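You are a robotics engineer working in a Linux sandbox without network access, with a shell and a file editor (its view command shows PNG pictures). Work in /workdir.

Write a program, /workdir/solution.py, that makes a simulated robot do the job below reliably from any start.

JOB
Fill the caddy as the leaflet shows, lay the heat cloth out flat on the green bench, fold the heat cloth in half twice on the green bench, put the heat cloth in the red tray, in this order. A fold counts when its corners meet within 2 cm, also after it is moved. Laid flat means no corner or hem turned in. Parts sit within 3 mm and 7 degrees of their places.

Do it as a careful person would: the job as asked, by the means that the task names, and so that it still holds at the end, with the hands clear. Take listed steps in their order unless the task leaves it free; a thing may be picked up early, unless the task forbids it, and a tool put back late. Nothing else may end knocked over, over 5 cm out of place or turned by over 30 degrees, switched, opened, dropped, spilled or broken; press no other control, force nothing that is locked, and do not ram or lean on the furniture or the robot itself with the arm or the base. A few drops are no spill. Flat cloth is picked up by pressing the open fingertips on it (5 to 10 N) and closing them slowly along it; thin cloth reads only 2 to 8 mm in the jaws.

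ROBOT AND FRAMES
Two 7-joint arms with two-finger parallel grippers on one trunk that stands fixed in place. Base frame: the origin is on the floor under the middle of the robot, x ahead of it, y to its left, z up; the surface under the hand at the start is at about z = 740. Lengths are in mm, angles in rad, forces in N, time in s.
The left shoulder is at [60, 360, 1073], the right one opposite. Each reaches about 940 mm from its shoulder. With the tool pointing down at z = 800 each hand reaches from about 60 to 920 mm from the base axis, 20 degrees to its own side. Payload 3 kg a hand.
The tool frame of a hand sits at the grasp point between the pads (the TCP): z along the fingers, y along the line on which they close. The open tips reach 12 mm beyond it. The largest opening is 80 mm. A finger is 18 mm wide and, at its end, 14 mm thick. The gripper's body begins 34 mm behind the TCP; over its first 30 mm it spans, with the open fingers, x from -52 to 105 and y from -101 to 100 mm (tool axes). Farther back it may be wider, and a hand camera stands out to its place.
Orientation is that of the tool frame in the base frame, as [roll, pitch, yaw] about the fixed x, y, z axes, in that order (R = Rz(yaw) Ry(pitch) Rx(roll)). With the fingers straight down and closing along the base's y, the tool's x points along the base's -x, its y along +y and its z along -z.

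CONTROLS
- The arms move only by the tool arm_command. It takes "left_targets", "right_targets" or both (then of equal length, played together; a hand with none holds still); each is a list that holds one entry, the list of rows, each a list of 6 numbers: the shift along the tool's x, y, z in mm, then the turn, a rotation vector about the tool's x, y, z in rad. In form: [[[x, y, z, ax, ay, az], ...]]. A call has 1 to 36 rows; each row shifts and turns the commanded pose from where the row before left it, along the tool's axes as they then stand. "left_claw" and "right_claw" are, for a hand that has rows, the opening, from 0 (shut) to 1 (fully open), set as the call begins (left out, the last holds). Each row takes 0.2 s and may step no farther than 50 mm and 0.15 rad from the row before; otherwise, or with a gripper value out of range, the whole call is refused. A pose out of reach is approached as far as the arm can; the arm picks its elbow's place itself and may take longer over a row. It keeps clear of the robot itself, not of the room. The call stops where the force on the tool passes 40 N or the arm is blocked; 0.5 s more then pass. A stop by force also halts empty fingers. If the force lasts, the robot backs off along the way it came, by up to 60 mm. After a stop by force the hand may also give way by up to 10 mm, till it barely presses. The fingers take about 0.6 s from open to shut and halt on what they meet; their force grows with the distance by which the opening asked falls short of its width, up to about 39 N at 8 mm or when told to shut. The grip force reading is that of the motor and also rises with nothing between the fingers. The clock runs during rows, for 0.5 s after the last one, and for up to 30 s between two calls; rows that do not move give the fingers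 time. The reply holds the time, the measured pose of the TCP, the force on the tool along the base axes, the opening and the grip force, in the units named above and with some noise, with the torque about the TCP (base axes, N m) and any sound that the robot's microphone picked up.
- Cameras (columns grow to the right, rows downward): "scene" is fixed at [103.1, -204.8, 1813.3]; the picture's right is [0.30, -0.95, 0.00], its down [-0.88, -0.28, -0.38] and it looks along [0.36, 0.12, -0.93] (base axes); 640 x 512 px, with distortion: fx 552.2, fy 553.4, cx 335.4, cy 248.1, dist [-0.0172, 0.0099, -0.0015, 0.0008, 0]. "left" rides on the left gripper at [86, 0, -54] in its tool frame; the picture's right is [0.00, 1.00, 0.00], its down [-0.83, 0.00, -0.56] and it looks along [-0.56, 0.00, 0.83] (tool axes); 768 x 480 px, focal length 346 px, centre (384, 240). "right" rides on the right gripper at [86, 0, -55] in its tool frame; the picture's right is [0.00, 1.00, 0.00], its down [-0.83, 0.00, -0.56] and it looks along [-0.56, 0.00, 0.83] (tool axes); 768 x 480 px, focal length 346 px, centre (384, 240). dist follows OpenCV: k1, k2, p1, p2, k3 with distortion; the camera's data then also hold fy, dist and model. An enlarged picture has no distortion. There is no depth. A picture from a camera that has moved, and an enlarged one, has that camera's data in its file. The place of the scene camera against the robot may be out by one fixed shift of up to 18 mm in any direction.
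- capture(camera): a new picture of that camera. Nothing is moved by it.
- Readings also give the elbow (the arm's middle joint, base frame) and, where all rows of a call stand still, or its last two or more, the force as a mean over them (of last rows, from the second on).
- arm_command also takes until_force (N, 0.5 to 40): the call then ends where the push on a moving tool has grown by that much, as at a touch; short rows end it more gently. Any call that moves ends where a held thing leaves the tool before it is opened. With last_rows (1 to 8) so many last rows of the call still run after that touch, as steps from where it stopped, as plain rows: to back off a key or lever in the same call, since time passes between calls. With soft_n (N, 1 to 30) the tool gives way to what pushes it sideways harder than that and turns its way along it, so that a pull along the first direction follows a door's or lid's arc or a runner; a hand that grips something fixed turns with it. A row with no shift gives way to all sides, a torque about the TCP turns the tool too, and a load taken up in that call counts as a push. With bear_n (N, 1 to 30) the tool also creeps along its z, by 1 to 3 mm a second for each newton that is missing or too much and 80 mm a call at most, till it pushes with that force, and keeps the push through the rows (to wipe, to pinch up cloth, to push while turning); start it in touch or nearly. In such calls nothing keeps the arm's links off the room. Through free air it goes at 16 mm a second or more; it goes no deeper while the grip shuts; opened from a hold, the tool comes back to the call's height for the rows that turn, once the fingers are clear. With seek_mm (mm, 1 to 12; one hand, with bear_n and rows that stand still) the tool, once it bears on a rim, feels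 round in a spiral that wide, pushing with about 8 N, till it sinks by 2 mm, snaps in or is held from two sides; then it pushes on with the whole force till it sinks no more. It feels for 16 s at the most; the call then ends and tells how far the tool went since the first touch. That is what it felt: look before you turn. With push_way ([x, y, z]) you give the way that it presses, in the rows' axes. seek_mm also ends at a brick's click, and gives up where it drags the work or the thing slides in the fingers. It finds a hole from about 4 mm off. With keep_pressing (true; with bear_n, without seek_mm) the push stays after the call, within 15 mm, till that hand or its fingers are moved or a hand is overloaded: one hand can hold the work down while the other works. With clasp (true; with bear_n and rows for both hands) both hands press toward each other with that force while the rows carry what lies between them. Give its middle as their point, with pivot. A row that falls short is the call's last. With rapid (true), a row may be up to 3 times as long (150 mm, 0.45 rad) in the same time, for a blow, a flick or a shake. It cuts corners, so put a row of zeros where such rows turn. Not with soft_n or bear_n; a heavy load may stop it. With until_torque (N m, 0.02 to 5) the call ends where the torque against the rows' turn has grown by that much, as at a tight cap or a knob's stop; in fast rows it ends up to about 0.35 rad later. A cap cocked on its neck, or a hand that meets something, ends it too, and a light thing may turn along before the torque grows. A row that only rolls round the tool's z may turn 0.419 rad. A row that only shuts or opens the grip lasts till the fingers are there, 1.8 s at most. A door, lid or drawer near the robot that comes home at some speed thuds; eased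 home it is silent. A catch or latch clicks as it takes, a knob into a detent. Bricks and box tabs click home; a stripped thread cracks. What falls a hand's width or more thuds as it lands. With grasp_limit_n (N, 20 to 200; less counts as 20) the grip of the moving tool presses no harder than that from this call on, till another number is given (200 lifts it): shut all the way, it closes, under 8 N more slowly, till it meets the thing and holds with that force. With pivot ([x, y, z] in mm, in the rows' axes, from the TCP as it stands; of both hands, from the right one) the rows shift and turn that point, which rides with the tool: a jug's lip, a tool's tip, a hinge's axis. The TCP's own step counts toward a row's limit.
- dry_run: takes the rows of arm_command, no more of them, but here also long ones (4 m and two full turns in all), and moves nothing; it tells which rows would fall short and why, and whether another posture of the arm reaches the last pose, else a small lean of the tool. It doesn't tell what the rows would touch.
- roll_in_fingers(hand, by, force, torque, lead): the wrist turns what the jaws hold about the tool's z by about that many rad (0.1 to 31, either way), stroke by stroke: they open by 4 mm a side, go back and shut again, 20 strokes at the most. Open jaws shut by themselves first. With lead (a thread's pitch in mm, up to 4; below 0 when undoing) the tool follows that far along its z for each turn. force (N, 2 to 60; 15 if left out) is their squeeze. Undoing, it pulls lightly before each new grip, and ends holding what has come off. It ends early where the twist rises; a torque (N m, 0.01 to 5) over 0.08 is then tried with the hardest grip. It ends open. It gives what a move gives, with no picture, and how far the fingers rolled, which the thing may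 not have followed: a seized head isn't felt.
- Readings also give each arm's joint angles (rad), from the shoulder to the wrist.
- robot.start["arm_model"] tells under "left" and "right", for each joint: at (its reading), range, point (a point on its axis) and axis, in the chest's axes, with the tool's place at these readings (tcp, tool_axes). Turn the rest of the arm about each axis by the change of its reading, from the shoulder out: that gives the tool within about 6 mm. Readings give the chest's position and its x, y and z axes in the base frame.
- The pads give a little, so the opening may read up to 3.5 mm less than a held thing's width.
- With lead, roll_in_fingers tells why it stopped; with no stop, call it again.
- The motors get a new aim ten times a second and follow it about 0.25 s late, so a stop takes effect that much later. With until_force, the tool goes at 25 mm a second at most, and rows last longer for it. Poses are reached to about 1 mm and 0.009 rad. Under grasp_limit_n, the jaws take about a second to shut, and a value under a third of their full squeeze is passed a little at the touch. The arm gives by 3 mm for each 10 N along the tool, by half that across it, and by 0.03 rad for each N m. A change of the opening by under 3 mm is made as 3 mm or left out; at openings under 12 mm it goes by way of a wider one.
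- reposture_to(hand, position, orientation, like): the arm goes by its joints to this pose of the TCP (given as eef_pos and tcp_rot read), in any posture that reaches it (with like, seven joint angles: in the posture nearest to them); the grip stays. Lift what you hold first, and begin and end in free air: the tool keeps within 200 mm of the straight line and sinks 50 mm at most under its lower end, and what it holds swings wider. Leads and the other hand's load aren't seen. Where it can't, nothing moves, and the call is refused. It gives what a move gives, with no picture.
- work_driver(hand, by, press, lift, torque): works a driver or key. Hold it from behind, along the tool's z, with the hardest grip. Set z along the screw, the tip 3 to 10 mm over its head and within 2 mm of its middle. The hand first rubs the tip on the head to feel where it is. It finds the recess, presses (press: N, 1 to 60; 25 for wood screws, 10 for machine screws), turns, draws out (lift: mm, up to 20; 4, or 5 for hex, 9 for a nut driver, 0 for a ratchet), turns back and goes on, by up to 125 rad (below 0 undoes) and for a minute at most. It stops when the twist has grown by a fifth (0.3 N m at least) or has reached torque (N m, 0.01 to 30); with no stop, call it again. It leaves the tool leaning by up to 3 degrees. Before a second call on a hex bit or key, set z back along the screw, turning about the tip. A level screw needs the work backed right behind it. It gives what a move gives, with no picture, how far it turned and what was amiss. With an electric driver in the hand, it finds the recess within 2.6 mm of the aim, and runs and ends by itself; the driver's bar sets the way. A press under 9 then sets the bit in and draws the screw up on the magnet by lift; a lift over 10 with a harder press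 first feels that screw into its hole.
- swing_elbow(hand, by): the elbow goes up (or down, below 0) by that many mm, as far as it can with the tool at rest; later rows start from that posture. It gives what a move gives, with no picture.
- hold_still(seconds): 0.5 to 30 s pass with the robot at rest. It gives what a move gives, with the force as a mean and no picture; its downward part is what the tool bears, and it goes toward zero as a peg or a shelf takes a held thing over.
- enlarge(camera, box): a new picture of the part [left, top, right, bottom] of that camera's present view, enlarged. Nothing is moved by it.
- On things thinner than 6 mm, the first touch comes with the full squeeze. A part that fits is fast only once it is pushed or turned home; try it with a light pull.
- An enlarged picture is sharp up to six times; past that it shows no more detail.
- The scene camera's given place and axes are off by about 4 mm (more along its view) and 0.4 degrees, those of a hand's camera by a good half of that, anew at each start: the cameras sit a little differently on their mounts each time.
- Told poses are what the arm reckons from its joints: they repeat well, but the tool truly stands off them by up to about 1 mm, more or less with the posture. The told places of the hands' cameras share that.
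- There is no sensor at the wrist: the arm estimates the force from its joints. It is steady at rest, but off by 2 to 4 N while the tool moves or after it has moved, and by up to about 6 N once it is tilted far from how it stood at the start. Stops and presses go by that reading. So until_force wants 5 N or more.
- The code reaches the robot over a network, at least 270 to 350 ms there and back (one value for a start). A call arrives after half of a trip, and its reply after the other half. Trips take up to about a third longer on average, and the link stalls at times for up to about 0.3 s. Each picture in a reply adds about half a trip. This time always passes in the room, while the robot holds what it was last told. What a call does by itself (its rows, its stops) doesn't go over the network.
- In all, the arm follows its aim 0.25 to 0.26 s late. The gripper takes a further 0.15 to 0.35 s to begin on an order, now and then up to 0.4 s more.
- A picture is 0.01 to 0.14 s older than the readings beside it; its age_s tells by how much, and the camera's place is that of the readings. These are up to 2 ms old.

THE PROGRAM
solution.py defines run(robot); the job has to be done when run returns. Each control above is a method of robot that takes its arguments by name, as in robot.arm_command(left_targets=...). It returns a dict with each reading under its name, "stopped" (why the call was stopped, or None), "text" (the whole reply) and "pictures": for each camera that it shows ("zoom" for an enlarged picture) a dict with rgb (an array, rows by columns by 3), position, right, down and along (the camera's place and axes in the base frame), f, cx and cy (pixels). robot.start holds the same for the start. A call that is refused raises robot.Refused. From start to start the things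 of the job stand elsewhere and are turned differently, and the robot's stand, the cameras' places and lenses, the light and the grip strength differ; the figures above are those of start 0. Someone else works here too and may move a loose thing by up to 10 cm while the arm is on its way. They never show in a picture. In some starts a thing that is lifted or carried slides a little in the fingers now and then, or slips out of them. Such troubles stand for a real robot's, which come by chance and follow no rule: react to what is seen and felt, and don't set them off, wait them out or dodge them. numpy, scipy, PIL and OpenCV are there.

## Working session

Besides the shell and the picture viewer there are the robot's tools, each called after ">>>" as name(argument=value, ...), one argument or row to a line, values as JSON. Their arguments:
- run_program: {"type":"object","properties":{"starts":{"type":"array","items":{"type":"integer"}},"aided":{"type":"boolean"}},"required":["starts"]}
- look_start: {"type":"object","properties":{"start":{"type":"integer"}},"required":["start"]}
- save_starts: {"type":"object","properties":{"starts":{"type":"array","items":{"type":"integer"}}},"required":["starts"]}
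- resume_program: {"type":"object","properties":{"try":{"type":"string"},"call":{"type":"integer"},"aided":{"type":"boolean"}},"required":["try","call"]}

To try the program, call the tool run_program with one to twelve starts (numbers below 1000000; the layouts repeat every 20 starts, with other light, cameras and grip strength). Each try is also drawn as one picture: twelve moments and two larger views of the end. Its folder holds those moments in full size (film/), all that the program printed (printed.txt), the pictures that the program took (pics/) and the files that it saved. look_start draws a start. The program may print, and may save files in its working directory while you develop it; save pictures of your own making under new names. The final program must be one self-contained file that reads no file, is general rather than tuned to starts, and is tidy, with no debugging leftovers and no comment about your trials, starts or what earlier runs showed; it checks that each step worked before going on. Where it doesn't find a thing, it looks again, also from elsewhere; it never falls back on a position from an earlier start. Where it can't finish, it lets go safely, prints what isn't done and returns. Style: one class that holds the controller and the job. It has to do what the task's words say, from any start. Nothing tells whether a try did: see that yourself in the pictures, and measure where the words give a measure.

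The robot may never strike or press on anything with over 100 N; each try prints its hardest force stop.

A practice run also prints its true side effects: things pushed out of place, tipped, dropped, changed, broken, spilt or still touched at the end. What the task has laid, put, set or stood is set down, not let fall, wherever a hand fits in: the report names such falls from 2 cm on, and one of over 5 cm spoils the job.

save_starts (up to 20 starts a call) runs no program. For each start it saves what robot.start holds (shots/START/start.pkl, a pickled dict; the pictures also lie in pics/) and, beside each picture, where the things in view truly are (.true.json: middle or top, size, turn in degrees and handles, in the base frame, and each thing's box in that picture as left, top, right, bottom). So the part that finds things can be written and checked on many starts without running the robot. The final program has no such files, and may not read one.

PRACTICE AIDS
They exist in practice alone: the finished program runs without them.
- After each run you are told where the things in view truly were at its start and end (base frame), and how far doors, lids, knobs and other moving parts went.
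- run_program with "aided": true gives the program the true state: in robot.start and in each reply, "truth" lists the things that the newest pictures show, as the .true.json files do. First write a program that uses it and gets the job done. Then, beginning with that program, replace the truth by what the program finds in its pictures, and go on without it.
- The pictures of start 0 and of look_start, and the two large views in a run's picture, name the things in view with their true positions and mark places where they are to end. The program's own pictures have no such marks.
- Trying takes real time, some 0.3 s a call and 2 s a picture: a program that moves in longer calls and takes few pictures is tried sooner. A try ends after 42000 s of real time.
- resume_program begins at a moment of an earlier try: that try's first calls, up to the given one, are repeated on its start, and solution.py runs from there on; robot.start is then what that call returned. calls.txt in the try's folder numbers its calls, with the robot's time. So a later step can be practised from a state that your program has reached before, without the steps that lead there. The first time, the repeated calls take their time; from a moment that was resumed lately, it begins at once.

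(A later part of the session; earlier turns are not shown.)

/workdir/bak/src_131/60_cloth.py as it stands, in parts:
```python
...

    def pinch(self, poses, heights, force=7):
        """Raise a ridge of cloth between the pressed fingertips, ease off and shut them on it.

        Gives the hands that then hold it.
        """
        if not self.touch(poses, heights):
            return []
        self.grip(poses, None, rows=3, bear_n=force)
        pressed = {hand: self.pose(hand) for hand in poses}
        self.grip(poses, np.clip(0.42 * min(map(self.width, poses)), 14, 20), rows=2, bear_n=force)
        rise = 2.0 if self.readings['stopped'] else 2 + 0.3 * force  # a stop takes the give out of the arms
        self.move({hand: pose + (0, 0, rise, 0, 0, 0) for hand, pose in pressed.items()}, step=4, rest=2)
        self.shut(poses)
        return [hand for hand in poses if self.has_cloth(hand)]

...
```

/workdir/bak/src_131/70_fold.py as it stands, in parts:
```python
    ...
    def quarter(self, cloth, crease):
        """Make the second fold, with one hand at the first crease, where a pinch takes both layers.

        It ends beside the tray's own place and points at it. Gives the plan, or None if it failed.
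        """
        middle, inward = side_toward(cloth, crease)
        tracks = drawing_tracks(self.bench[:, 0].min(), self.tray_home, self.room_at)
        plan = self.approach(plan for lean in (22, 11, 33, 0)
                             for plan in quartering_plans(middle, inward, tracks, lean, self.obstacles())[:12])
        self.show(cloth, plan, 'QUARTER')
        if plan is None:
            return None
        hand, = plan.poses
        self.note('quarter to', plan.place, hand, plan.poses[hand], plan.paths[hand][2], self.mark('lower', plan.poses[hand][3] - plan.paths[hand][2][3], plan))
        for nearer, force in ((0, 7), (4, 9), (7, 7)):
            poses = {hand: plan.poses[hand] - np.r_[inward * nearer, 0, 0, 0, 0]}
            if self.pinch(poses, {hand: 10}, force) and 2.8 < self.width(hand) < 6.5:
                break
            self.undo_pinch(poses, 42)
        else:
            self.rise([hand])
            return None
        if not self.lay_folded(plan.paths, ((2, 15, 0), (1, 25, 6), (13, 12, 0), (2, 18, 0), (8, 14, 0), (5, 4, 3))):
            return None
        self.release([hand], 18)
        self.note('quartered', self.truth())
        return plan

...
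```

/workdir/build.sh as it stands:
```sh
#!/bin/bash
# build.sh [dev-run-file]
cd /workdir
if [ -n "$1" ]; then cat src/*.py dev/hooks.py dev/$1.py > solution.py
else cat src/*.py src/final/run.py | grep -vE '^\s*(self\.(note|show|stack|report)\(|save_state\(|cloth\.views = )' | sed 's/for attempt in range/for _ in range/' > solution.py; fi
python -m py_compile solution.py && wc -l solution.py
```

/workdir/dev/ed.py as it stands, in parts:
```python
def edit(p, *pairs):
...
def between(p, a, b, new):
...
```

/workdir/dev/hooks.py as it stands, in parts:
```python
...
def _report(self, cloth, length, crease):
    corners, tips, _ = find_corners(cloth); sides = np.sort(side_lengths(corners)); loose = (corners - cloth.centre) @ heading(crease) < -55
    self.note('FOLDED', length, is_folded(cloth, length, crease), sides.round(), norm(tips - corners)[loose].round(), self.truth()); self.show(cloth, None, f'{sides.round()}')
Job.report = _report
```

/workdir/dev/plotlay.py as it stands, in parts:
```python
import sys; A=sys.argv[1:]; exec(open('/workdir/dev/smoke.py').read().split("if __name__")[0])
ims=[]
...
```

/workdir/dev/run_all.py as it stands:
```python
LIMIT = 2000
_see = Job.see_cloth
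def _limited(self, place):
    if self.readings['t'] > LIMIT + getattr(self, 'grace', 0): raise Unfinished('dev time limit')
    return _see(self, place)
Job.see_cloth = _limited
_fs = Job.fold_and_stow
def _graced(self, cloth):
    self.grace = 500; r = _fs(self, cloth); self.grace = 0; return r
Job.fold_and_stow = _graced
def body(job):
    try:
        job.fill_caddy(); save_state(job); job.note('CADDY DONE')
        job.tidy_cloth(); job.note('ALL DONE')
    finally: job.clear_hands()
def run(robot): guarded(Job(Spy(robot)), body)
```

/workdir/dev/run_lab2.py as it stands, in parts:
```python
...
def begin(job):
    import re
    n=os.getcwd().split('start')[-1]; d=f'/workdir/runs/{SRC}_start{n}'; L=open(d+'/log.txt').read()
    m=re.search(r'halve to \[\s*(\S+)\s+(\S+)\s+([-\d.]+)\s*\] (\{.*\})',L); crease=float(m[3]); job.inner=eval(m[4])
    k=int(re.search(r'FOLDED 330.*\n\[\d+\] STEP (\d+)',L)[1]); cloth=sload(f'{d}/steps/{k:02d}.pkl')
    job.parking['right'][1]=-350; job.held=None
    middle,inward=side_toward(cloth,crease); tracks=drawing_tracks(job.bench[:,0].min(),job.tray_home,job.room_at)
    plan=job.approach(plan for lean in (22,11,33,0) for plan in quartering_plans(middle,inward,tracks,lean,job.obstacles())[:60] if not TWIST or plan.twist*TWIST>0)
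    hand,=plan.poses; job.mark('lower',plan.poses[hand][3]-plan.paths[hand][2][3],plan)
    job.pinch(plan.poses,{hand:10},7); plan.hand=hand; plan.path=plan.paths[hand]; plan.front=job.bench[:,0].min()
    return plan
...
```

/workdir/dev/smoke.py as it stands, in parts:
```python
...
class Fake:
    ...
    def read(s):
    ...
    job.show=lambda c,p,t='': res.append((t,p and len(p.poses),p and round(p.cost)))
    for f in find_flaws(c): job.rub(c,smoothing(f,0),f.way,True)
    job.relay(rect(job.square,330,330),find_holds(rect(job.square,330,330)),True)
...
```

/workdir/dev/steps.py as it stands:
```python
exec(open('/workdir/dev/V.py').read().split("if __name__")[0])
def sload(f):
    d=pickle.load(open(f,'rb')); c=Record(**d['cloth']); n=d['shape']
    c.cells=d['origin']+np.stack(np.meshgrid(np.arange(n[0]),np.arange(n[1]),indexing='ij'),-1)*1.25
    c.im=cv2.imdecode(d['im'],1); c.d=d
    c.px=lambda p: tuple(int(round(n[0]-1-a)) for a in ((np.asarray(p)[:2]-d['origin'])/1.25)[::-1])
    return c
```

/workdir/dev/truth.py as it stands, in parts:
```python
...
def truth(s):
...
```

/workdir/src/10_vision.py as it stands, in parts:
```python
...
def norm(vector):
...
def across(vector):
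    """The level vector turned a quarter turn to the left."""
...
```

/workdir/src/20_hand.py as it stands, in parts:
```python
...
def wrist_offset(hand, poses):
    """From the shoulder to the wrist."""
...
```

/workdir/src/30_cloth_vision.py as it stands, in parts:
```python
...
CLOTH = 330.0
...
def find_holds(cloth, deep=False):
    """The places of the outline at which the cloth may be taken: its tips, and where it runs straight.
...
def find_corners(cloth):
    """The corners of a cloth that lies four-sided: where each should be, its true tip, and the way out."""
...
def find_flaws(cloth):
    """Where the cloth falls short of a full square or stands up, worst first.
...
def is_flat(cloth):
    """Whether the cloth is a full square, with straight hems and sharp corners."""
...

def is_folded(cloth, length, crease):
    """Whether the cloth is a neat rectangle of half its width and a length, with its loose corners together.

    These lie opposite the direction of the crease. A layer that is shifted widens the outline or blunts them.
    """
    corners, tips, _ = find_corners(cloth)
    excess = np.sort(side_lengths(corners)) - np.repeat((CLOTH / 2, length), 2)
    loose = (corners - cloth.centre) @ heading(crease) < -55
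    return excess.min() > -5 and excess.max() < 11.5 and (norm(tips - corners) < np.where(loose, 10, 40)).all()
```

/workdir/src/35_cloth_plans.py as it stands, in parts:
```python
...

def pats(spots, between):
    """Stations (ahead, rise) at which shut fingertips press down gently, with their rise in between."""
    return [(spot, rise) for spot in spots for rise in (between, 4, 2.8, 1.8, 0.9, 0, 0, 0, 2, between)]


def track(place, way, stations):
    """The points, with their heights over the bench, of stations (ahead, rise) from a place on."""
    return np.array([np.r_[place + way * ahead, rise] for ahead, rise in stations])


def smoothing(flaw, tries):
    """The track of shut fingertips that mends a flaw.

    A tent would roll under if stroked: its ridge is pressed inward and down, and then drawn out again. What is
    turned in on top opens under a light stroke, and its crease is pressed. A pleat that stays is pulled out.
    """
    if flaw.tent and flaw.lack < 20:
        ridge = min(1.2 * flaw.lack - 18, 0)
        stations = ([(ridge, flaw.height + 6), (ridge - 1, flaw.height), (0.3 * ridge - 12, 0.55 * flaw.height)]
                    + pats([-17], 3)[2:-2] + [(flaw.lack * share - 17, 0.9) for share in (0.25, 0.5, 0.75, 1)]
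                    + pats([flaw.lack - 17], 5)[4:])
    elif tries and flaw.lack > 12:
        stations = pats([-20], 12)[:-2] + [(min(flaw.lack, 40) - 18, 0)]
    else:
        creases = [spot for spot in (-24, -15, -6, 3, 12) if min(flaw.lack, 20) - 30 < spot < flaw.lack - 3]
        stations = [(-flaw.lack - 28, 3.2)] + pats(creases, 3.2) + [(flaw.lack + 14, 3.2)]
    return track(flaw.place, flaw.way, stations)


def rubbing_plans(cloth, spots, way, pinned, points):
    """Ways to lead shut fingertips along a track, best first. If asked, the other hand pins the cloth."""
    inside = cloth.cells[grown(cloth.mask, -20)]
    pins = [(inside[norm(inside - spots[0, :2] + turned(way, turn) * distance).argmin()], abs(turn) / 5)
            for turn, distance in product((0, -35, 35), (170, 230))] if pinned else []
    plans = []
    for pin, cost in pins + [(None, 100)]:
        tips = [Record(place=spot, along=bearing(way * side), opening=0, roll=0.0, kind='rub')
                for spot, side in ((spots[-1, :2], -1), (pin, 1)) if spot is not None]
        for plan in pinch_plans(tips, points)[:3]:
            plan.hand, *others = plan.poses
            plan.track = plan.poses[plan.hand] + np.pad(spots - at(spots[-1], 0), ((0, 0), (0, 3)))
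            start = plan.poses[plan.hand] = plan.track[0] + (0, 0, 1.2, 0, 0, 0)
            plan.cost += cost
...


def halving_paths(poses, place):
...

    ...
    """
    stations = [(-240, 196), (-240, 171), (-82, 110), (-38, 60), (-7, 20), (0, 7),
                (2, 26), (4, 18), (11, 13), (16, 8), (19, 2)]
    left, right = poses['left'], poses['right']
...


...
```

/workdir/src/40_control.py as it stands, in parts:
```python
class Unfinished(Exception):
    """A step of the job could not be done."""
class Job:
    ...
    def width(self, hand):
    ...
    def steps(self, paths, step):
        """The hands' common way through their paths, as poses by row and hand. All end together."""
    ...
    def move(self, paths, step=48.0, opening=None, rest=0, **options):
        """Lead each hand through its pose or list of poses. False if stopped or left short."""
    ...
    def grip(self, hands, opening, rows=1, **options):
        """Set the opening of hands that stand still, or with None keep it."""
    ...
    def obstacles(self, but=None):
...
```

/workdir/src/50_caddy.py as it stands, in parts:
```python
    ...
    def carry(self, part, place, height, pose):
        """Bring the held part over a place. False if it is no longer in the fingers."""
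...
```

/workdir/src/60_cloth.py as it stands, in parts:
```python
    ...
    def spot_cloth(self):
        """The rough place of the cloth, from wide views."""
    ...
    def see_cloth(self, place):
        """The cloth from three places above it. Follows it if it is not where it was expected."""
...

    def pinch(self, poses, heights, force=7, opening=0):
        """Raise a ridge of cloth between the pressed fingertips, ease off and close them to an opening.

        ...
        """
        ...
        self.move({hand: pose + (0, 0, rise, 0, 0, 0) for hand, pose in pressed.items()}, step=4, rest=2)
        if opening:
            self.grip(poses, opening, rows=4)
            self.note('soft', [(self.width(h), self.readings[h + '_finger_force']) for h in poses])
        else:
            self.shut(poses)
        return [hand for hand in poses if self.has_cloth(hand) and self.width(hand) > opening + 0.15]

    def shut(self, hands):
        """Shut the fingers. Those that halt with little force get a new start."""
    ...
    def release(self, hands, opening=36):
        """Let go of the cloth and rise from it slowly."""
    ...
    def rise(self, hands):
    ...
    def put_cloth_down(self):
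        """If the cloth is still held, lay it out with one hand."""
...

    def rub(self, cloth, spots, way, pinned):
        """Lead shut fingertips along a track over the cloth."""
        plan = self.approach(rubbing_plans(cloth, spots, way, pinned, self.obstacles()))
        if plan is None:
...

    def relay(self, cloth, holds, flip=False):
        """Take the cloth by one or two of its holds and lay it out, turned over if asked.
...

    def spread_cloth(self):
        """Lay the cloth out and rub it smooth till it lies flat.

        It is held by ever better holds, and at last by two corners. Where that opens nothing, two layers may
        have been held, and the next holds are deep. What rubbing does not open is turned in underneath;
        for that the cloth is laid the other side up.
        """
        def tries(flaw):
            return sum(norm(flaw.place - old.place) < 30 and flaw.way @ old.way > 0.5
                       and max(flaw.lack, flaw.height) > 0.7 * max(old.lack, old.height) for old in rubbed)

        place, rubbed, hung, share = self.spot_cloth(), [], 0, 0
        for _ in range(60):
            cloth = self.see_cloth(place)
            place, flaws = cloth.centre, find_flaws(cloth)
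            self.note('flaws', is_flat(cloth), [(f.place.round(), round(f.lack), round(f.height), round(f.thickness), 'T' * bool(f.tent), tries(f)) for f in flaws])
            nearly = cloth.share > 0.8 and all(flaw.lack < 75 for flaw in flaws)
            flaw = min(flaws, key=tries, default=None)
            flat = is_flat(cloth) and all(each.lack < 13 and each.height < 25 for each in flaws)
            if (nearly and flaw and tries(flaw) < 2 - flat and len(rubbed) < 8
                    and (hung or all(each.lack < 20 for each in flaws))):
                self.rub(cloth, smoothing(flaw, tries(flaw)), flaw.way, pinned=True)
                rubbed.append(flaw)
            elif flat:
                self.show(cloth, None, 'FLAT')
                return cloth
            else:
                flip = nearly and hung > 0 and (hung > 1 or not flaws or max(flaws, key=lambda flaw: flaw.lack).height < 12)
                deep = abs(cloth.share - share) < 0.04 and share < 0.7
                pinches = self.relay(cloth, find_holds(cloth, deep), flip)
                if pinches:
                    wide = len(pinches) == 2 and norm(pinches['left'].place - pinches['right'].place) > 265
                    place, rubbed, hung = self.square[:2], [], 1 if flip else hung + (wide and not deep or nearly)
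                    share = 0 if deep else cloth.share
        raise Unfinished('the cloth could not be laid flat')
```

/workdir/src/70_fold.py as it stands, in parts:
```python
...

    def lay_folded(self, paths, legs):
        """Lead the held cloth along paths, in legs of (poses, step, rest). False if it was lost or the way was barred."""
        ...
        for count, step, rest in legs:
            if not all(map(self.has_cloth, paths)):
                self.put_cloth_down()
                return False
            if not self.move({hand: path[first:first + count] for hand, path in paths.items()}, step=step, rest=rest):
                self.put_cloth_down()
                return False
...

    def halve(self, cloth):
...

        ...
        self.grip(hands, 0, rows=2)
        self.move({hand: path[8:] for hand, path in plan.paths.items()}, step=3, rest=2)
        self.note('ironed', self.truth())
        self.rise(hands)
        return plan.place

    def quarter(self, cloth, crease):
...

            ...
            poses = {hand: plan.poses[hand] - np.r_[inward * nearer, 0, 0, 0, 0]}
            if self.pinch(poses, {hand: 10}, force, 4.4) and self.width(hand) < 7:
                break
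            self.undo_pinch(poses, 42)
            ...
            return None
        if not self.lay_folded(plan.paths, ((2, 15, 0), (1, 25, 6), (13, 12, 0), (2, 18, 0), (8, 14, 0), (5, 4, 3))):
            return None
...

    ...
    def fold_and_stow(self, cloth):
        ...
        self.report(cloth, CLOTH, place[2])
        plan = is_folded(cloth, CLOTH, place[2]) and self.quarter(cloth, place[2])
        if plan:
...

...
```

View /workdir/v/m.png

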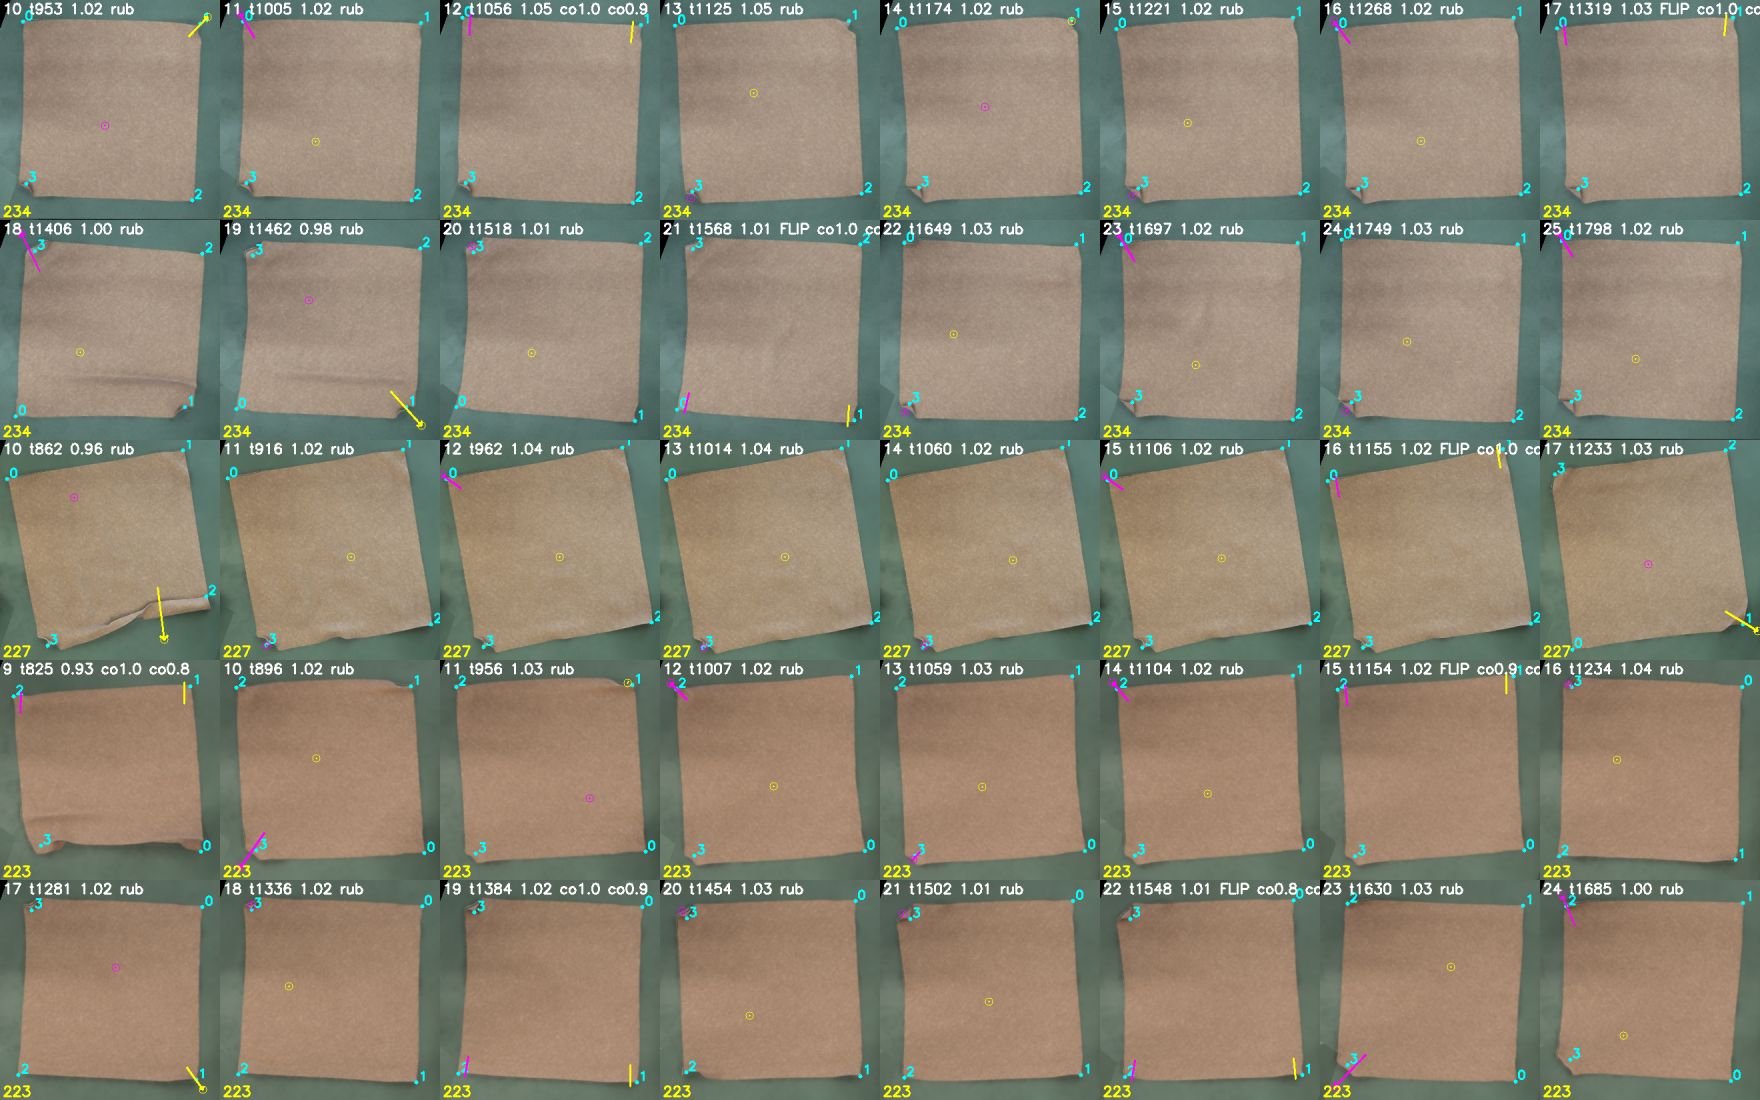

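```bash
cd /workdir && cat > dev/RB.py <<'E'
import sys; exec(open('/workdir/dev/steps.py').read())
rows=[]
def state(c,i):
    X=np.array(c.d['truth']['own_corners']); corners,tips,ways=find_corners(c); k=norm(corners-X[i,:2]).argmin()
    return (corners[k]-X[i,:2])@ways[k], (corners[k]-X[i,:2])@across(ways[k]), X[i,2]-741, corners[k]
for run in sys.argv[1:]:
  for d in sorted(glob.glob(f'/workdir/runs/{run}_start*')):
    fs=sorted(glob.glob(d+'/steps/*.pkl')); cs=[sload(f) for f in fs]
    for n,(a,b) in enumerate(zip(cs,cs[1:])):
        p=a.d['plan']
        if not hasattr(p,'track') or a.share<0.97 or b.share<0.95 or not a.d['truth'] or not b.d['truth']: continue
        X=np.array(a.d['truth']['own_corners']); i=norm(X[:,:2]-p.track[-1,:2]).argmin(); s0=state(a,i); s1=state(b,i)
        fl=[f for f in find_flaws(a) if norm(f.place-s0[3])<32]
        if norm(s0[3]-p.track[-1,:2])>40 or not fl: continue
        z=p.track[:,2]-p.track[:,2].min(); kind='stroke' if z[0]<4 else 'pull' if z[-1]<1 else 'tent'
        rows.append((kind,d[-3:],n+1,i,*s0[:3],*s1[:3],fl[0].lack,fl[0].height,fl[0].tent,fs[n],s0[3]))
pickle.dump(rows,open('/tmp/rb.pkl','wb'))
for kind in ('tent','stroke','pull'):
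    for name,f in (('low',lambda r:r[6]<1.5),('mid',lambda r:1.5<=r[6]<7),('high',lambda r:r[6]>=7)):
        R=sorted([r for r in rows if r[0]==kind and f(r) and np.hypot(r[4],r[5])>9.5],key=lambda r:np.hypot(r[4],r[5]))
        print(kind,name,' '.join(f'{np.hypot(r[4],r[5]):.0f}>{np.hypot(r[7],r[8]):.0f}' for r in R))
    R=[r for r in rows if r[0]==kind and np.hypot(r[4],r[5])<=9.5]; print(kind,'small',len(R),'worse',[f'{np.hypot(r[4],r[5]):.0f}z{r[6]:.0f}>{np.hypot(r[7],r[8]):.0f}' for r in R if np.hypot(r[7],r[8])>11])
E
python dev/RB.py 113 123 132
```

```text
tent low 10>7 11>8 12>3 12>3 12>1 13>2 14>11 15>9 15>2 15>3 16>4 16>16 16>11 16>9 16>3 16>3 16>3 17>3 17>2 18>16 18>2 19>8 19>21 20>17 20>22 24>25 25>29 28>27 29>3 29>18 30>25 32>30 33>24 33>31 33>36
tent mid 10>1 10>9 14>2 16>5 18>5
tent high 10>6 10>10 11>7 11>6 11>12 13>13 13>7 14>7 14>14 16>10 16>11 16>16 17>20 17>12 19>16 22>28 24>30 25>31 25>25 27>29 29>33 30>28 32>34 34>33 34>35 35>33 35>32 39>32
tent small 20 worse []
stroke low 10>5 10>10 11>3 11>1 11>4 12>18 13>6 13>3 13>7 16>15 16>8 16>6 19>21 20>14 21>23 25>24 25>19 27>24 28>24 29>30 31>25 32>33
stroke mid 12>8 13>6 17>12
stroke high 10>4 10>5 10>4 11>5 11>11 11>6 12>11 13>133 13>4 13>11 15>9 16>7 16>5 19>10 20>9 21>8 22>9 23>7 28>17 31>7 34>7 34>8 37>20
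stroke small 60 worse ['6z11>13']
pull low 16>12 24>15 24>21 25>21 26>20 26>24 28>24 30>25
pull mid 
pull high 26>19
pull small 0 worse []
```

```bash
cd /workdir; python - <<'E'
exec(open('/workdir/dev/steps.py').read()); import re
np.set_printoptions(precision=1,suppress=True,linewidth=200)
for run,t in (('132_start233',1729),('132_start232',1397),('123_start213',1401),('123_start206',1888),('123_start206',1367)):
    L=open(f'runs/{run}/log.txt').read(); L0=L[:L.index(f'[{t}] move')]; k=int(re.findall(r'STEP (\d+)',L0)[-1]); c=sload(f'runs/{run}/steps/{k:02d}.pkl'); p=c.d['plan']
    T=p.track; row=int(re.search(r'row (\d+)',L[len(L0):])[1]); step=4 if run<'13' and 0 or run>'13' else 6
    rows=[T[0]]
    for a,b in zip(T,T[1:]): rows+=list(np.linspace(a,b,int(np.ceil(max(norm(b[:3]-a[:3])/step,.5)))+1)[1:])
    rows=np.array(rows); print(run,k,row,norm(rows[max(row-6,0):row+1,:2]-T[0,:2]),rows[max(row-6,0):row+1,2]-T[:,2].min(),'wrist',norm(wrist_offset('right',rows[row])).round())
E
grep -h "left the tool" runs/12[23]_start*/log.txt runs/113_start*/log.txt runs/132_start2{26,33,30,34}/log.txt | grep "move" | sed -E "s/.*row ([0-9]+) \((.).*measured one'\], \[\('[a-z]+', \(\[ *([-0-9]+)\., *([-0-9]+)\., *([-0-9]+)\..*/\2:z\5/" | tr '\n' ' '; grep -A8 "halve to" runs/132_start235/log.txt | head -8 | cut -c1-220
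```

```text
132_start233 23 19 [43.7 43.7 43.7 43.7 43.7 43.7 43.7] [2.8 1.8 0.9 0.  0.  0.  2. ] wrist 366.0
132_start232 18 12 [8.8 8.8 8.8 8.8 8.8 8.8 8.8] [1.8 0.9 0.  0.  0.  2.  3.2] wrist 350.0
123_start213 18 12 [1. 1. 1. 1. 1. 1. 1.] [1.8 0.9 0.  0.  0.  0.9 0.9] wrist 362.0
123_start206 28 32 [23.3 23.3 23.3 23.3 23.3 23.3 23.3] [1.8 0.9 0.  0.  0.  2.  3.2] wrist 353.0
123_start206 18 5 [ 0.   5.5 10.9 16.4 21.9 27.3] [3.2 3.2 3.2 3.2 3.2 3.2] wrist 397.0
l:z877 l:z758 r:z756 r:z757 l:z754 l:z754 l:z948 l:z754 r:z755 r:z757 r:z768 r:z757 l:z756 r:z766 r:z759 r:z758 l:z754 r:z754 r:z753 [604] halve to [510.  -70.   -2.9] {2, 3}
[620] pinch [('right', (756.8), 2.4, 38.9), ('left', (756.4), 2.4, 38.9)]
[641] ironed ('', [7, 9])
[662] cloth (([ 557.08, -116.32]), (0.4697113177226814))
[662] FOLDED 330.0 False [166. 172. 312. 315.] [ 4. 59.] ('', [6, 16])
[662] STEP 6 [[455.0, 26.0, 745.0], [551.0, -278.0, 742.0], [567.0, -281.0, 741.0], [459.0, 22.0, 743.0]] None
[662] square [520. -90.   0.] [ 440. -423.    0.]
[677] cloth (([ 557.09, -116.34]), (0.46985479797979796))
```

```bash
cd /workdir && cat > /tmp/e.py <<'E'
exec(open('/workdir/dev/ed.py').read())
between('35_cloth_plans.py','def pats(','def track(','''def pat(ahead, rise):
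    """Stations (ahead, rise) at which shut fingertips come down gently to a rise and stay there a while."""
    return [(ahead, rise + more) for more in (2, 1, 0, 0, 0)]


''')
between('35_cloth_plans.py','def smoothing(','def rubbing_plans','''def stroking(flaw):
    """The track of shut fingertips that opens what is turned in on top: a light stroke that lingers on its crease."""
    creases = [spot for spot in (-24, -15, -6, 3, 12) if min(flaw.lack, 20) - 30 < spot < flaw.lack - 3]
    pats = [station for spot in creases for station in pat(spot, 1.4) + [(spot, 3.4)]]
    return track(flaw.place, flaw.way, [(-flaw.lack - 30, 3.4)] + pats + [(flaw.lack + 14, 3.4)])


def pressing(flaw):
    """The track of shut fingertips that draws out a tent or a pleat, which would roll under if stroked.

    The ridge of a tent is first pressed inward and down.
    """
    if flaw.lack >= 20:
        return track(flaw.place, flaw.way, [(-20, 12)] + pat(-20, 0.5) + [(min(flaw.lack, 40) - 18, 0.5)])
    ridge, height = min(1.2 * flaw.lack - 18, 0), max(flaw.height, 8)
    return track(flaw.place, flaw.way, [(ridge, height + 6), (ridge - 1, height), (0.3 * ridge - 12, 0.55 * height)]
                 + pat(-17, 0.7) + [(flaw.lack * share - 17, 0.9) for share in (0.25, 0.5, 0.75, 1, 1, 1)])


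''')
between('60_cloth.py','    def spread_cloth(',None,'''    def spread_cloth(self):
        """Lay the cloth out and rub it smooth till it lies flat.

        It is held by ever better holds, and at last by two corners. Where that opens nothing, two layers may
        have been held, and the next holds are deep. A flaw is pressed and stroked in turn. What stays after that
        is turned in underneath; for that the cloth is laid the other side up.
        """
        def tries(flaw):
            return [old for old in rubbed if norm(flaw.place - old.place) < 30 and flaw.way @ old.way > 0.3
                    and max(flaw.lack, flaw.height) > 0.7 * max(old.lack, old.height)]

        place, rubbed, hung, share, flip = self.spot_cloth(), [], 0, 0, False
        for _ in range(80):
            cloth = self.see_cloth(place)
            place, flaws = cloth.centre, find_flaws(cloth)
            self.note('flaws', is_flat(cloth), [(f.place.round(), round(f.lack), round(f.height), round(f.thickness), 'T' * bool(f.tent), len(tries(f))) for f in flaws])
            lack = max((flaw.lack for flaw in flaws), default=0)
            nearly = cloth.share > 0.8 and lack < 75
            flat = is_flat(cloth) and lack < 13 and all(flaw.height < 25 for flaw in flaws)
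            due = [flaw for flaw in flaws if len(tries(flaw)) < (1 if flat or flaw.lack < 5 else 3 if flaw.height > 11 else 2)]
            if nearly and due and len(rubbed) < 12 and (hung or lack < 20):
                flaw = min(due, key=lambda flaw: len(tries(flaw)))
                flaw.stroked = not tries(flaw)[-1].stroked if tries(flaw) else flip or not flaw.tent
                self.rub(cloth, stroking(flaw) if flaw.stroked else pressing(flaw), flaw.way)
                rubbed.append(flaw)
            elif flat:
                self.show(cloth, None, 'FLAT')
                return cloth
            else:
                flip = nearly and hung > 0 and (hung > 1 or lack < 30 or max(flaws, key=lambda flaw: flaw.lack).height < 12)
                deep = abs(cloth.share - share) < 0.04 and share < 0.7
                pinches = self.relay(cloth, find_holds(cloth, deep), flip)
                if pinches:
                    wide = len(pinches) == 2 and norm(pinches['left'].place - pinches['right'].place) > 265
                    place, rubbed, hung = self.square[:2], [], 1 if flip else hung + (wide and not deep or nearly)
                    share = 0 if deep else cloth.share
        raise Unfinished('the cloth could not be laid flat')
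''')
edit('60_cloth.py',('def rub(self, cloth, spots, way, pinned):','def rub(self, cloth, spots, way):'),('way, pinned, self.obstacles()','way, self.obstacles()'),
('def pinch(self, poses, heights, force=7, opening=0):','def pinch(self, poses, heights, force=7):'),
('ease off and close them to an opening.','ease off and shut them on it.'),
('''        if opening:
            self.grip(poses, opening, rows=4)
            self.note('soft', [(self.width(h), self.readings[h + '_finger_force']) for h in poses])
        else:
            self.shut(poses)
''','''        self.shut(poses)
'''),(' and self.width(hand) > opening + 0.15]',']'))
edit('35_cloth_plans.py',('def rubbing_plans(cloth, spots, way, pinned, points):','def rubbing_plans(cloth, spots, way, points):'),('If asked, the other hand pins','Where it can, the other hand pins'),(' (170, 230))] if pinned else []',' (170, 230))]'))
edit('70_fold.py',('''            if self.pinch(poses, {hand: 10}, force, 4.4) and self.width(hand) < 7:
''','''            if self.pinch(poses, {hand: 10}, force) and 2.8 < self.width(hand) < 6.5:
'''),
('''        if not self.lay_folded(plan.paths, ((2, 15, 0),''','''        self.grip([hand], 12, rows=2)
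        self.grip([hand], None, rows=4)
        self.grip([hand], 4.4, rows=4)
        self.grip([hand], None, rows=5)
        self.note('soft', self.width(hand), self.readings[hand + '_finger_force'])
        if not self.lay_folded(plan.paths, ((2, 15, 0),'''),
('''            if not all(map(self.has_cloth, paths)):
                self.put_cloth_down()
                return False
            if not self.move({hand: path[first:first + count] for hand, path in paths.items()}, step=step, rest=rest):
''','''            if not self.carry({hand: path[first:first + count] for hand, path in paths.items()}, step, rest):
'''),
('''    def lay_folded(self''','''    def carry(self, paths, step, rest):
        """Lead the held cloth along paths. False if it was lost or the way was barred.

        A light grip may be reported as lost while the cloth is still between the fingers; then the move goes on.
        """
        for _ in range(20):
            rows = self.steps(paths, step)
            if not all(map(self.has_cloth, paths)):
                break
            if self.move(paths, step=step, rest=rest):
                return True
            stop = re.search(r'row (\\d+).*left the tool', self.readings['stopped'] or '')
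            if not stop:
                break
            paths = dict(zip(paths, rows[min(int(stop[1]), len(rows) - 1):].swapaxes(0, 1)))
        return False

    def lay_folded(self'''),
('''step=3, rest=2)
        self.note('ironed', self.truth())
        self.rise(hands)
''','''step=3)
        self.note('ironed', self.truth(), [self.width(h) for h in hands])
        self.release(hands, 14)
'''),
('plan = is_folded(cloth, CLOTH, place[2]) and','plan = is_folded(cloth, CLOTH, place[2], slack=5) and'))
edit('35_cloth_plans.py',('(16, 8), (19, 2)]','(16, 8), (19, 2), (19, 2), (19, 2), (19, 9)]'))
edit('30_cloth_vision.py',('def is_folded(cloth, length, crease):','def is_folded(cloth, length, crease, slack=0.0):'),
('return excess.min() > -5 and excess.max() < 11.5 and (norm(tips - corners) < np.where(loose, 10, 40)).all()','return max(-5 - excess.min(), excess.max() - 11.5, *norm(tips - corners) - np.where(loose, 10, 40)) < slack'))
edit('dev/hooks.py',('is_folded(cloth, length, crease), sides','is_folded(cloth, length, crease, 5*(length>200)), sides'))
edit('dev/smoke.py',('job.rub(c,smoothing(f,0),f.way,True)','job.rub(c,stroking(f),f.way); f.lack=10; job.rub(c,pressing(f),f.way)'))
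E
python /tmp/e.py; head -22 src/10_vision.py; grep -n "def carry\|\.carry" src/*.py; H=190 python dev/G.py 220 8 132:221:9-14 132:222:8-15 132:231:9-11 132:233:9-11 132:230:9-11 132:235:16-18 132:227:26-28 132:226:9-11
```

```text
"""Fill the stringer caddy, spread the heat cloth, fold it twice and put it in the red tray.

Lengths are in mm and angles in degrees, in the robot's base frame, unless said otherwise.
"""
from contextlib import suppress
from itertools import combinations, islice, product
from types import SimpleNamespace as Record

import cv2
import numpy as np
from scipy.ndimage import binary_fill_holes, map_coordinates, minimum_filter1d
from scipy.optimize import least_squares
from scipy.spatial import KDTree
from scipy.spatial.transform import Rotation

BENCH = 740.0
UP = np.array([0.0, 0.0, 1.0])

# The caddy in its own frame: x along the rows, y toward the row of tubes.
CADDY_HALF = (85.0, 55.0)
CADDY_TOP = BENCH + 34
HOLE_FLOOR = BENCH + 8
src/50_caddy.py:127:                              self.way('left', plan.pick, plan.place, plan.carry)])
src/50_caddy.py:174:    def carry(self, part, place, height, pose):
src/50_caddy.py:198:        if not self.carry(part, spot, BENCH + 30, pose):
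src/50_caddy.py:278:            if not self.carry(part, self.hole_pose(hole)[:2] + back, CARRY, plan.place):
src/70_fold.py:4:    def carry(self, paths, step, rest):
src/70_fold.py:25:            if not self.carry({hand: path[first:first + count] for hand, path in paths.items()}, step, rest):
```

View /workdir/v/m.png

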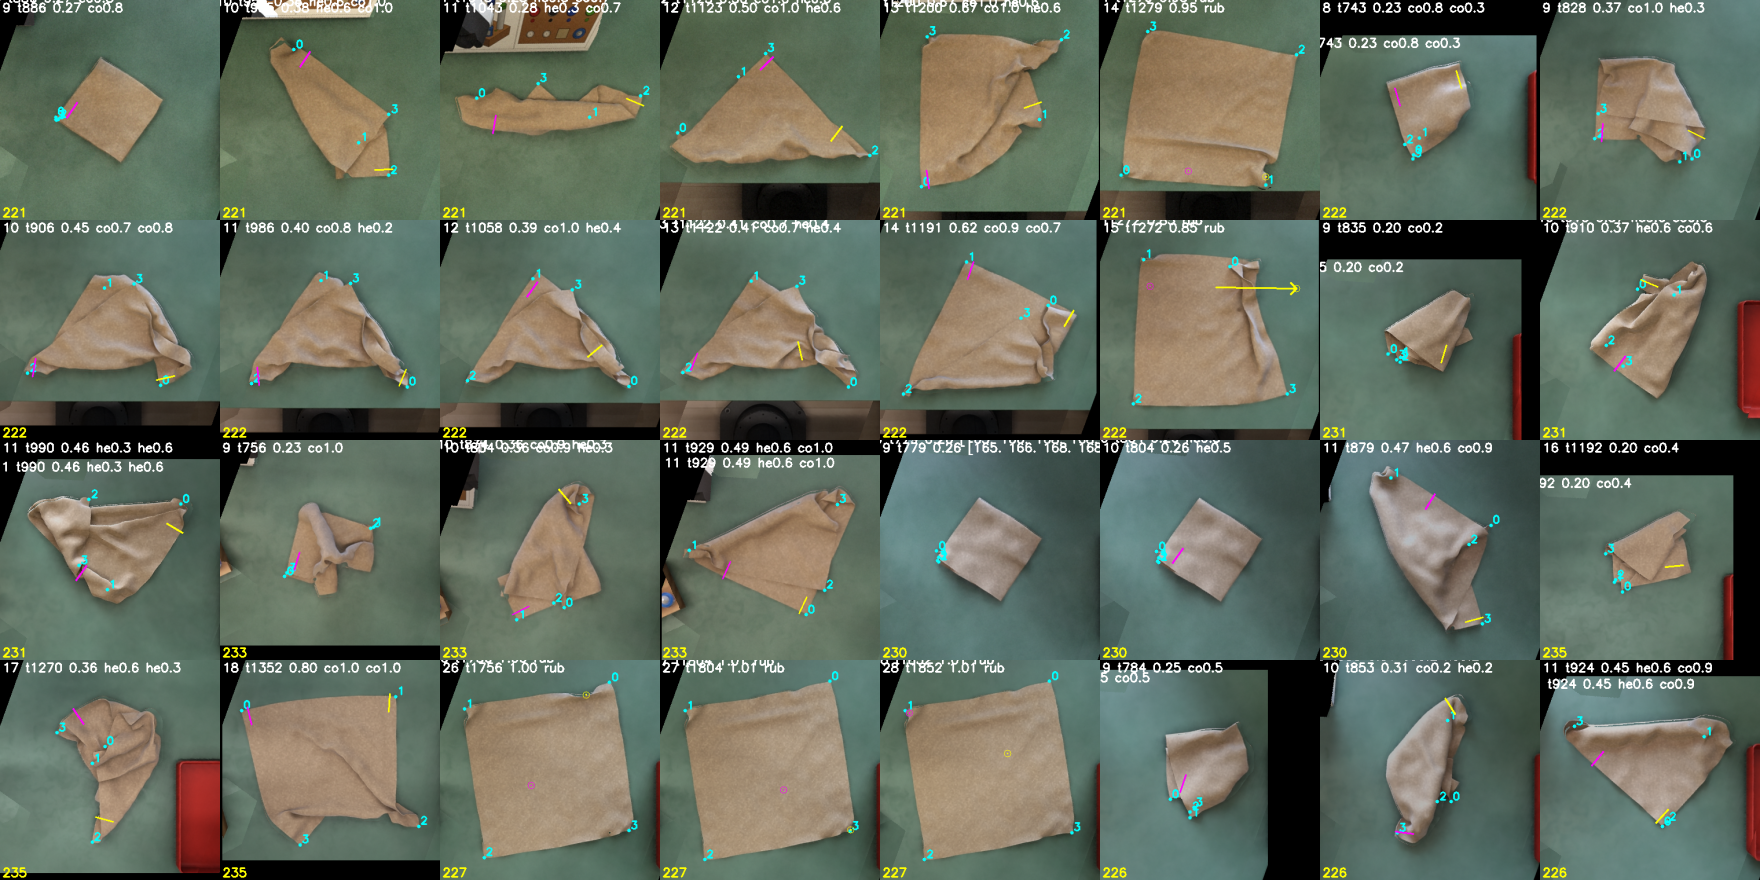

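```bash
cd /workdir && sed -i 's/def carry(self, paths/def lead(self, paths/; s/self.carry({hand/self.lead({hand/' src/70_fold.py && sed -i 's/^from contextlib import suppress/import re\nfrom contextlib import suppress/' src/10_vision.py && timeout 550 python dev/smoke.py 123_start204 2>&1 | tail -3; sed -i 's/^LIMIT = .*/LIMIT = 1500/' dev/run_all.py; ./build.sh run_all
```

```text
2339 solution.py
start204 [ 539. -435.    0.] sq [ 550. -190.    0.] half [ 570. -150.   -2.] q (array([ 624., -174.,  -70.]), 45, ('r', -22, array([265., -30.]), -157)) [  -5.   -5. -135.] [90, 0, 0] 4.2
    [('rub', 2, 0), ('rub', 2, 0), ('rub', 2, 0), ('rub', 2, 0), ('FLIP co1.0 co1.0', 2, 0), ('co1.0', 1, 0)] 4.1
2339 solution.py
```

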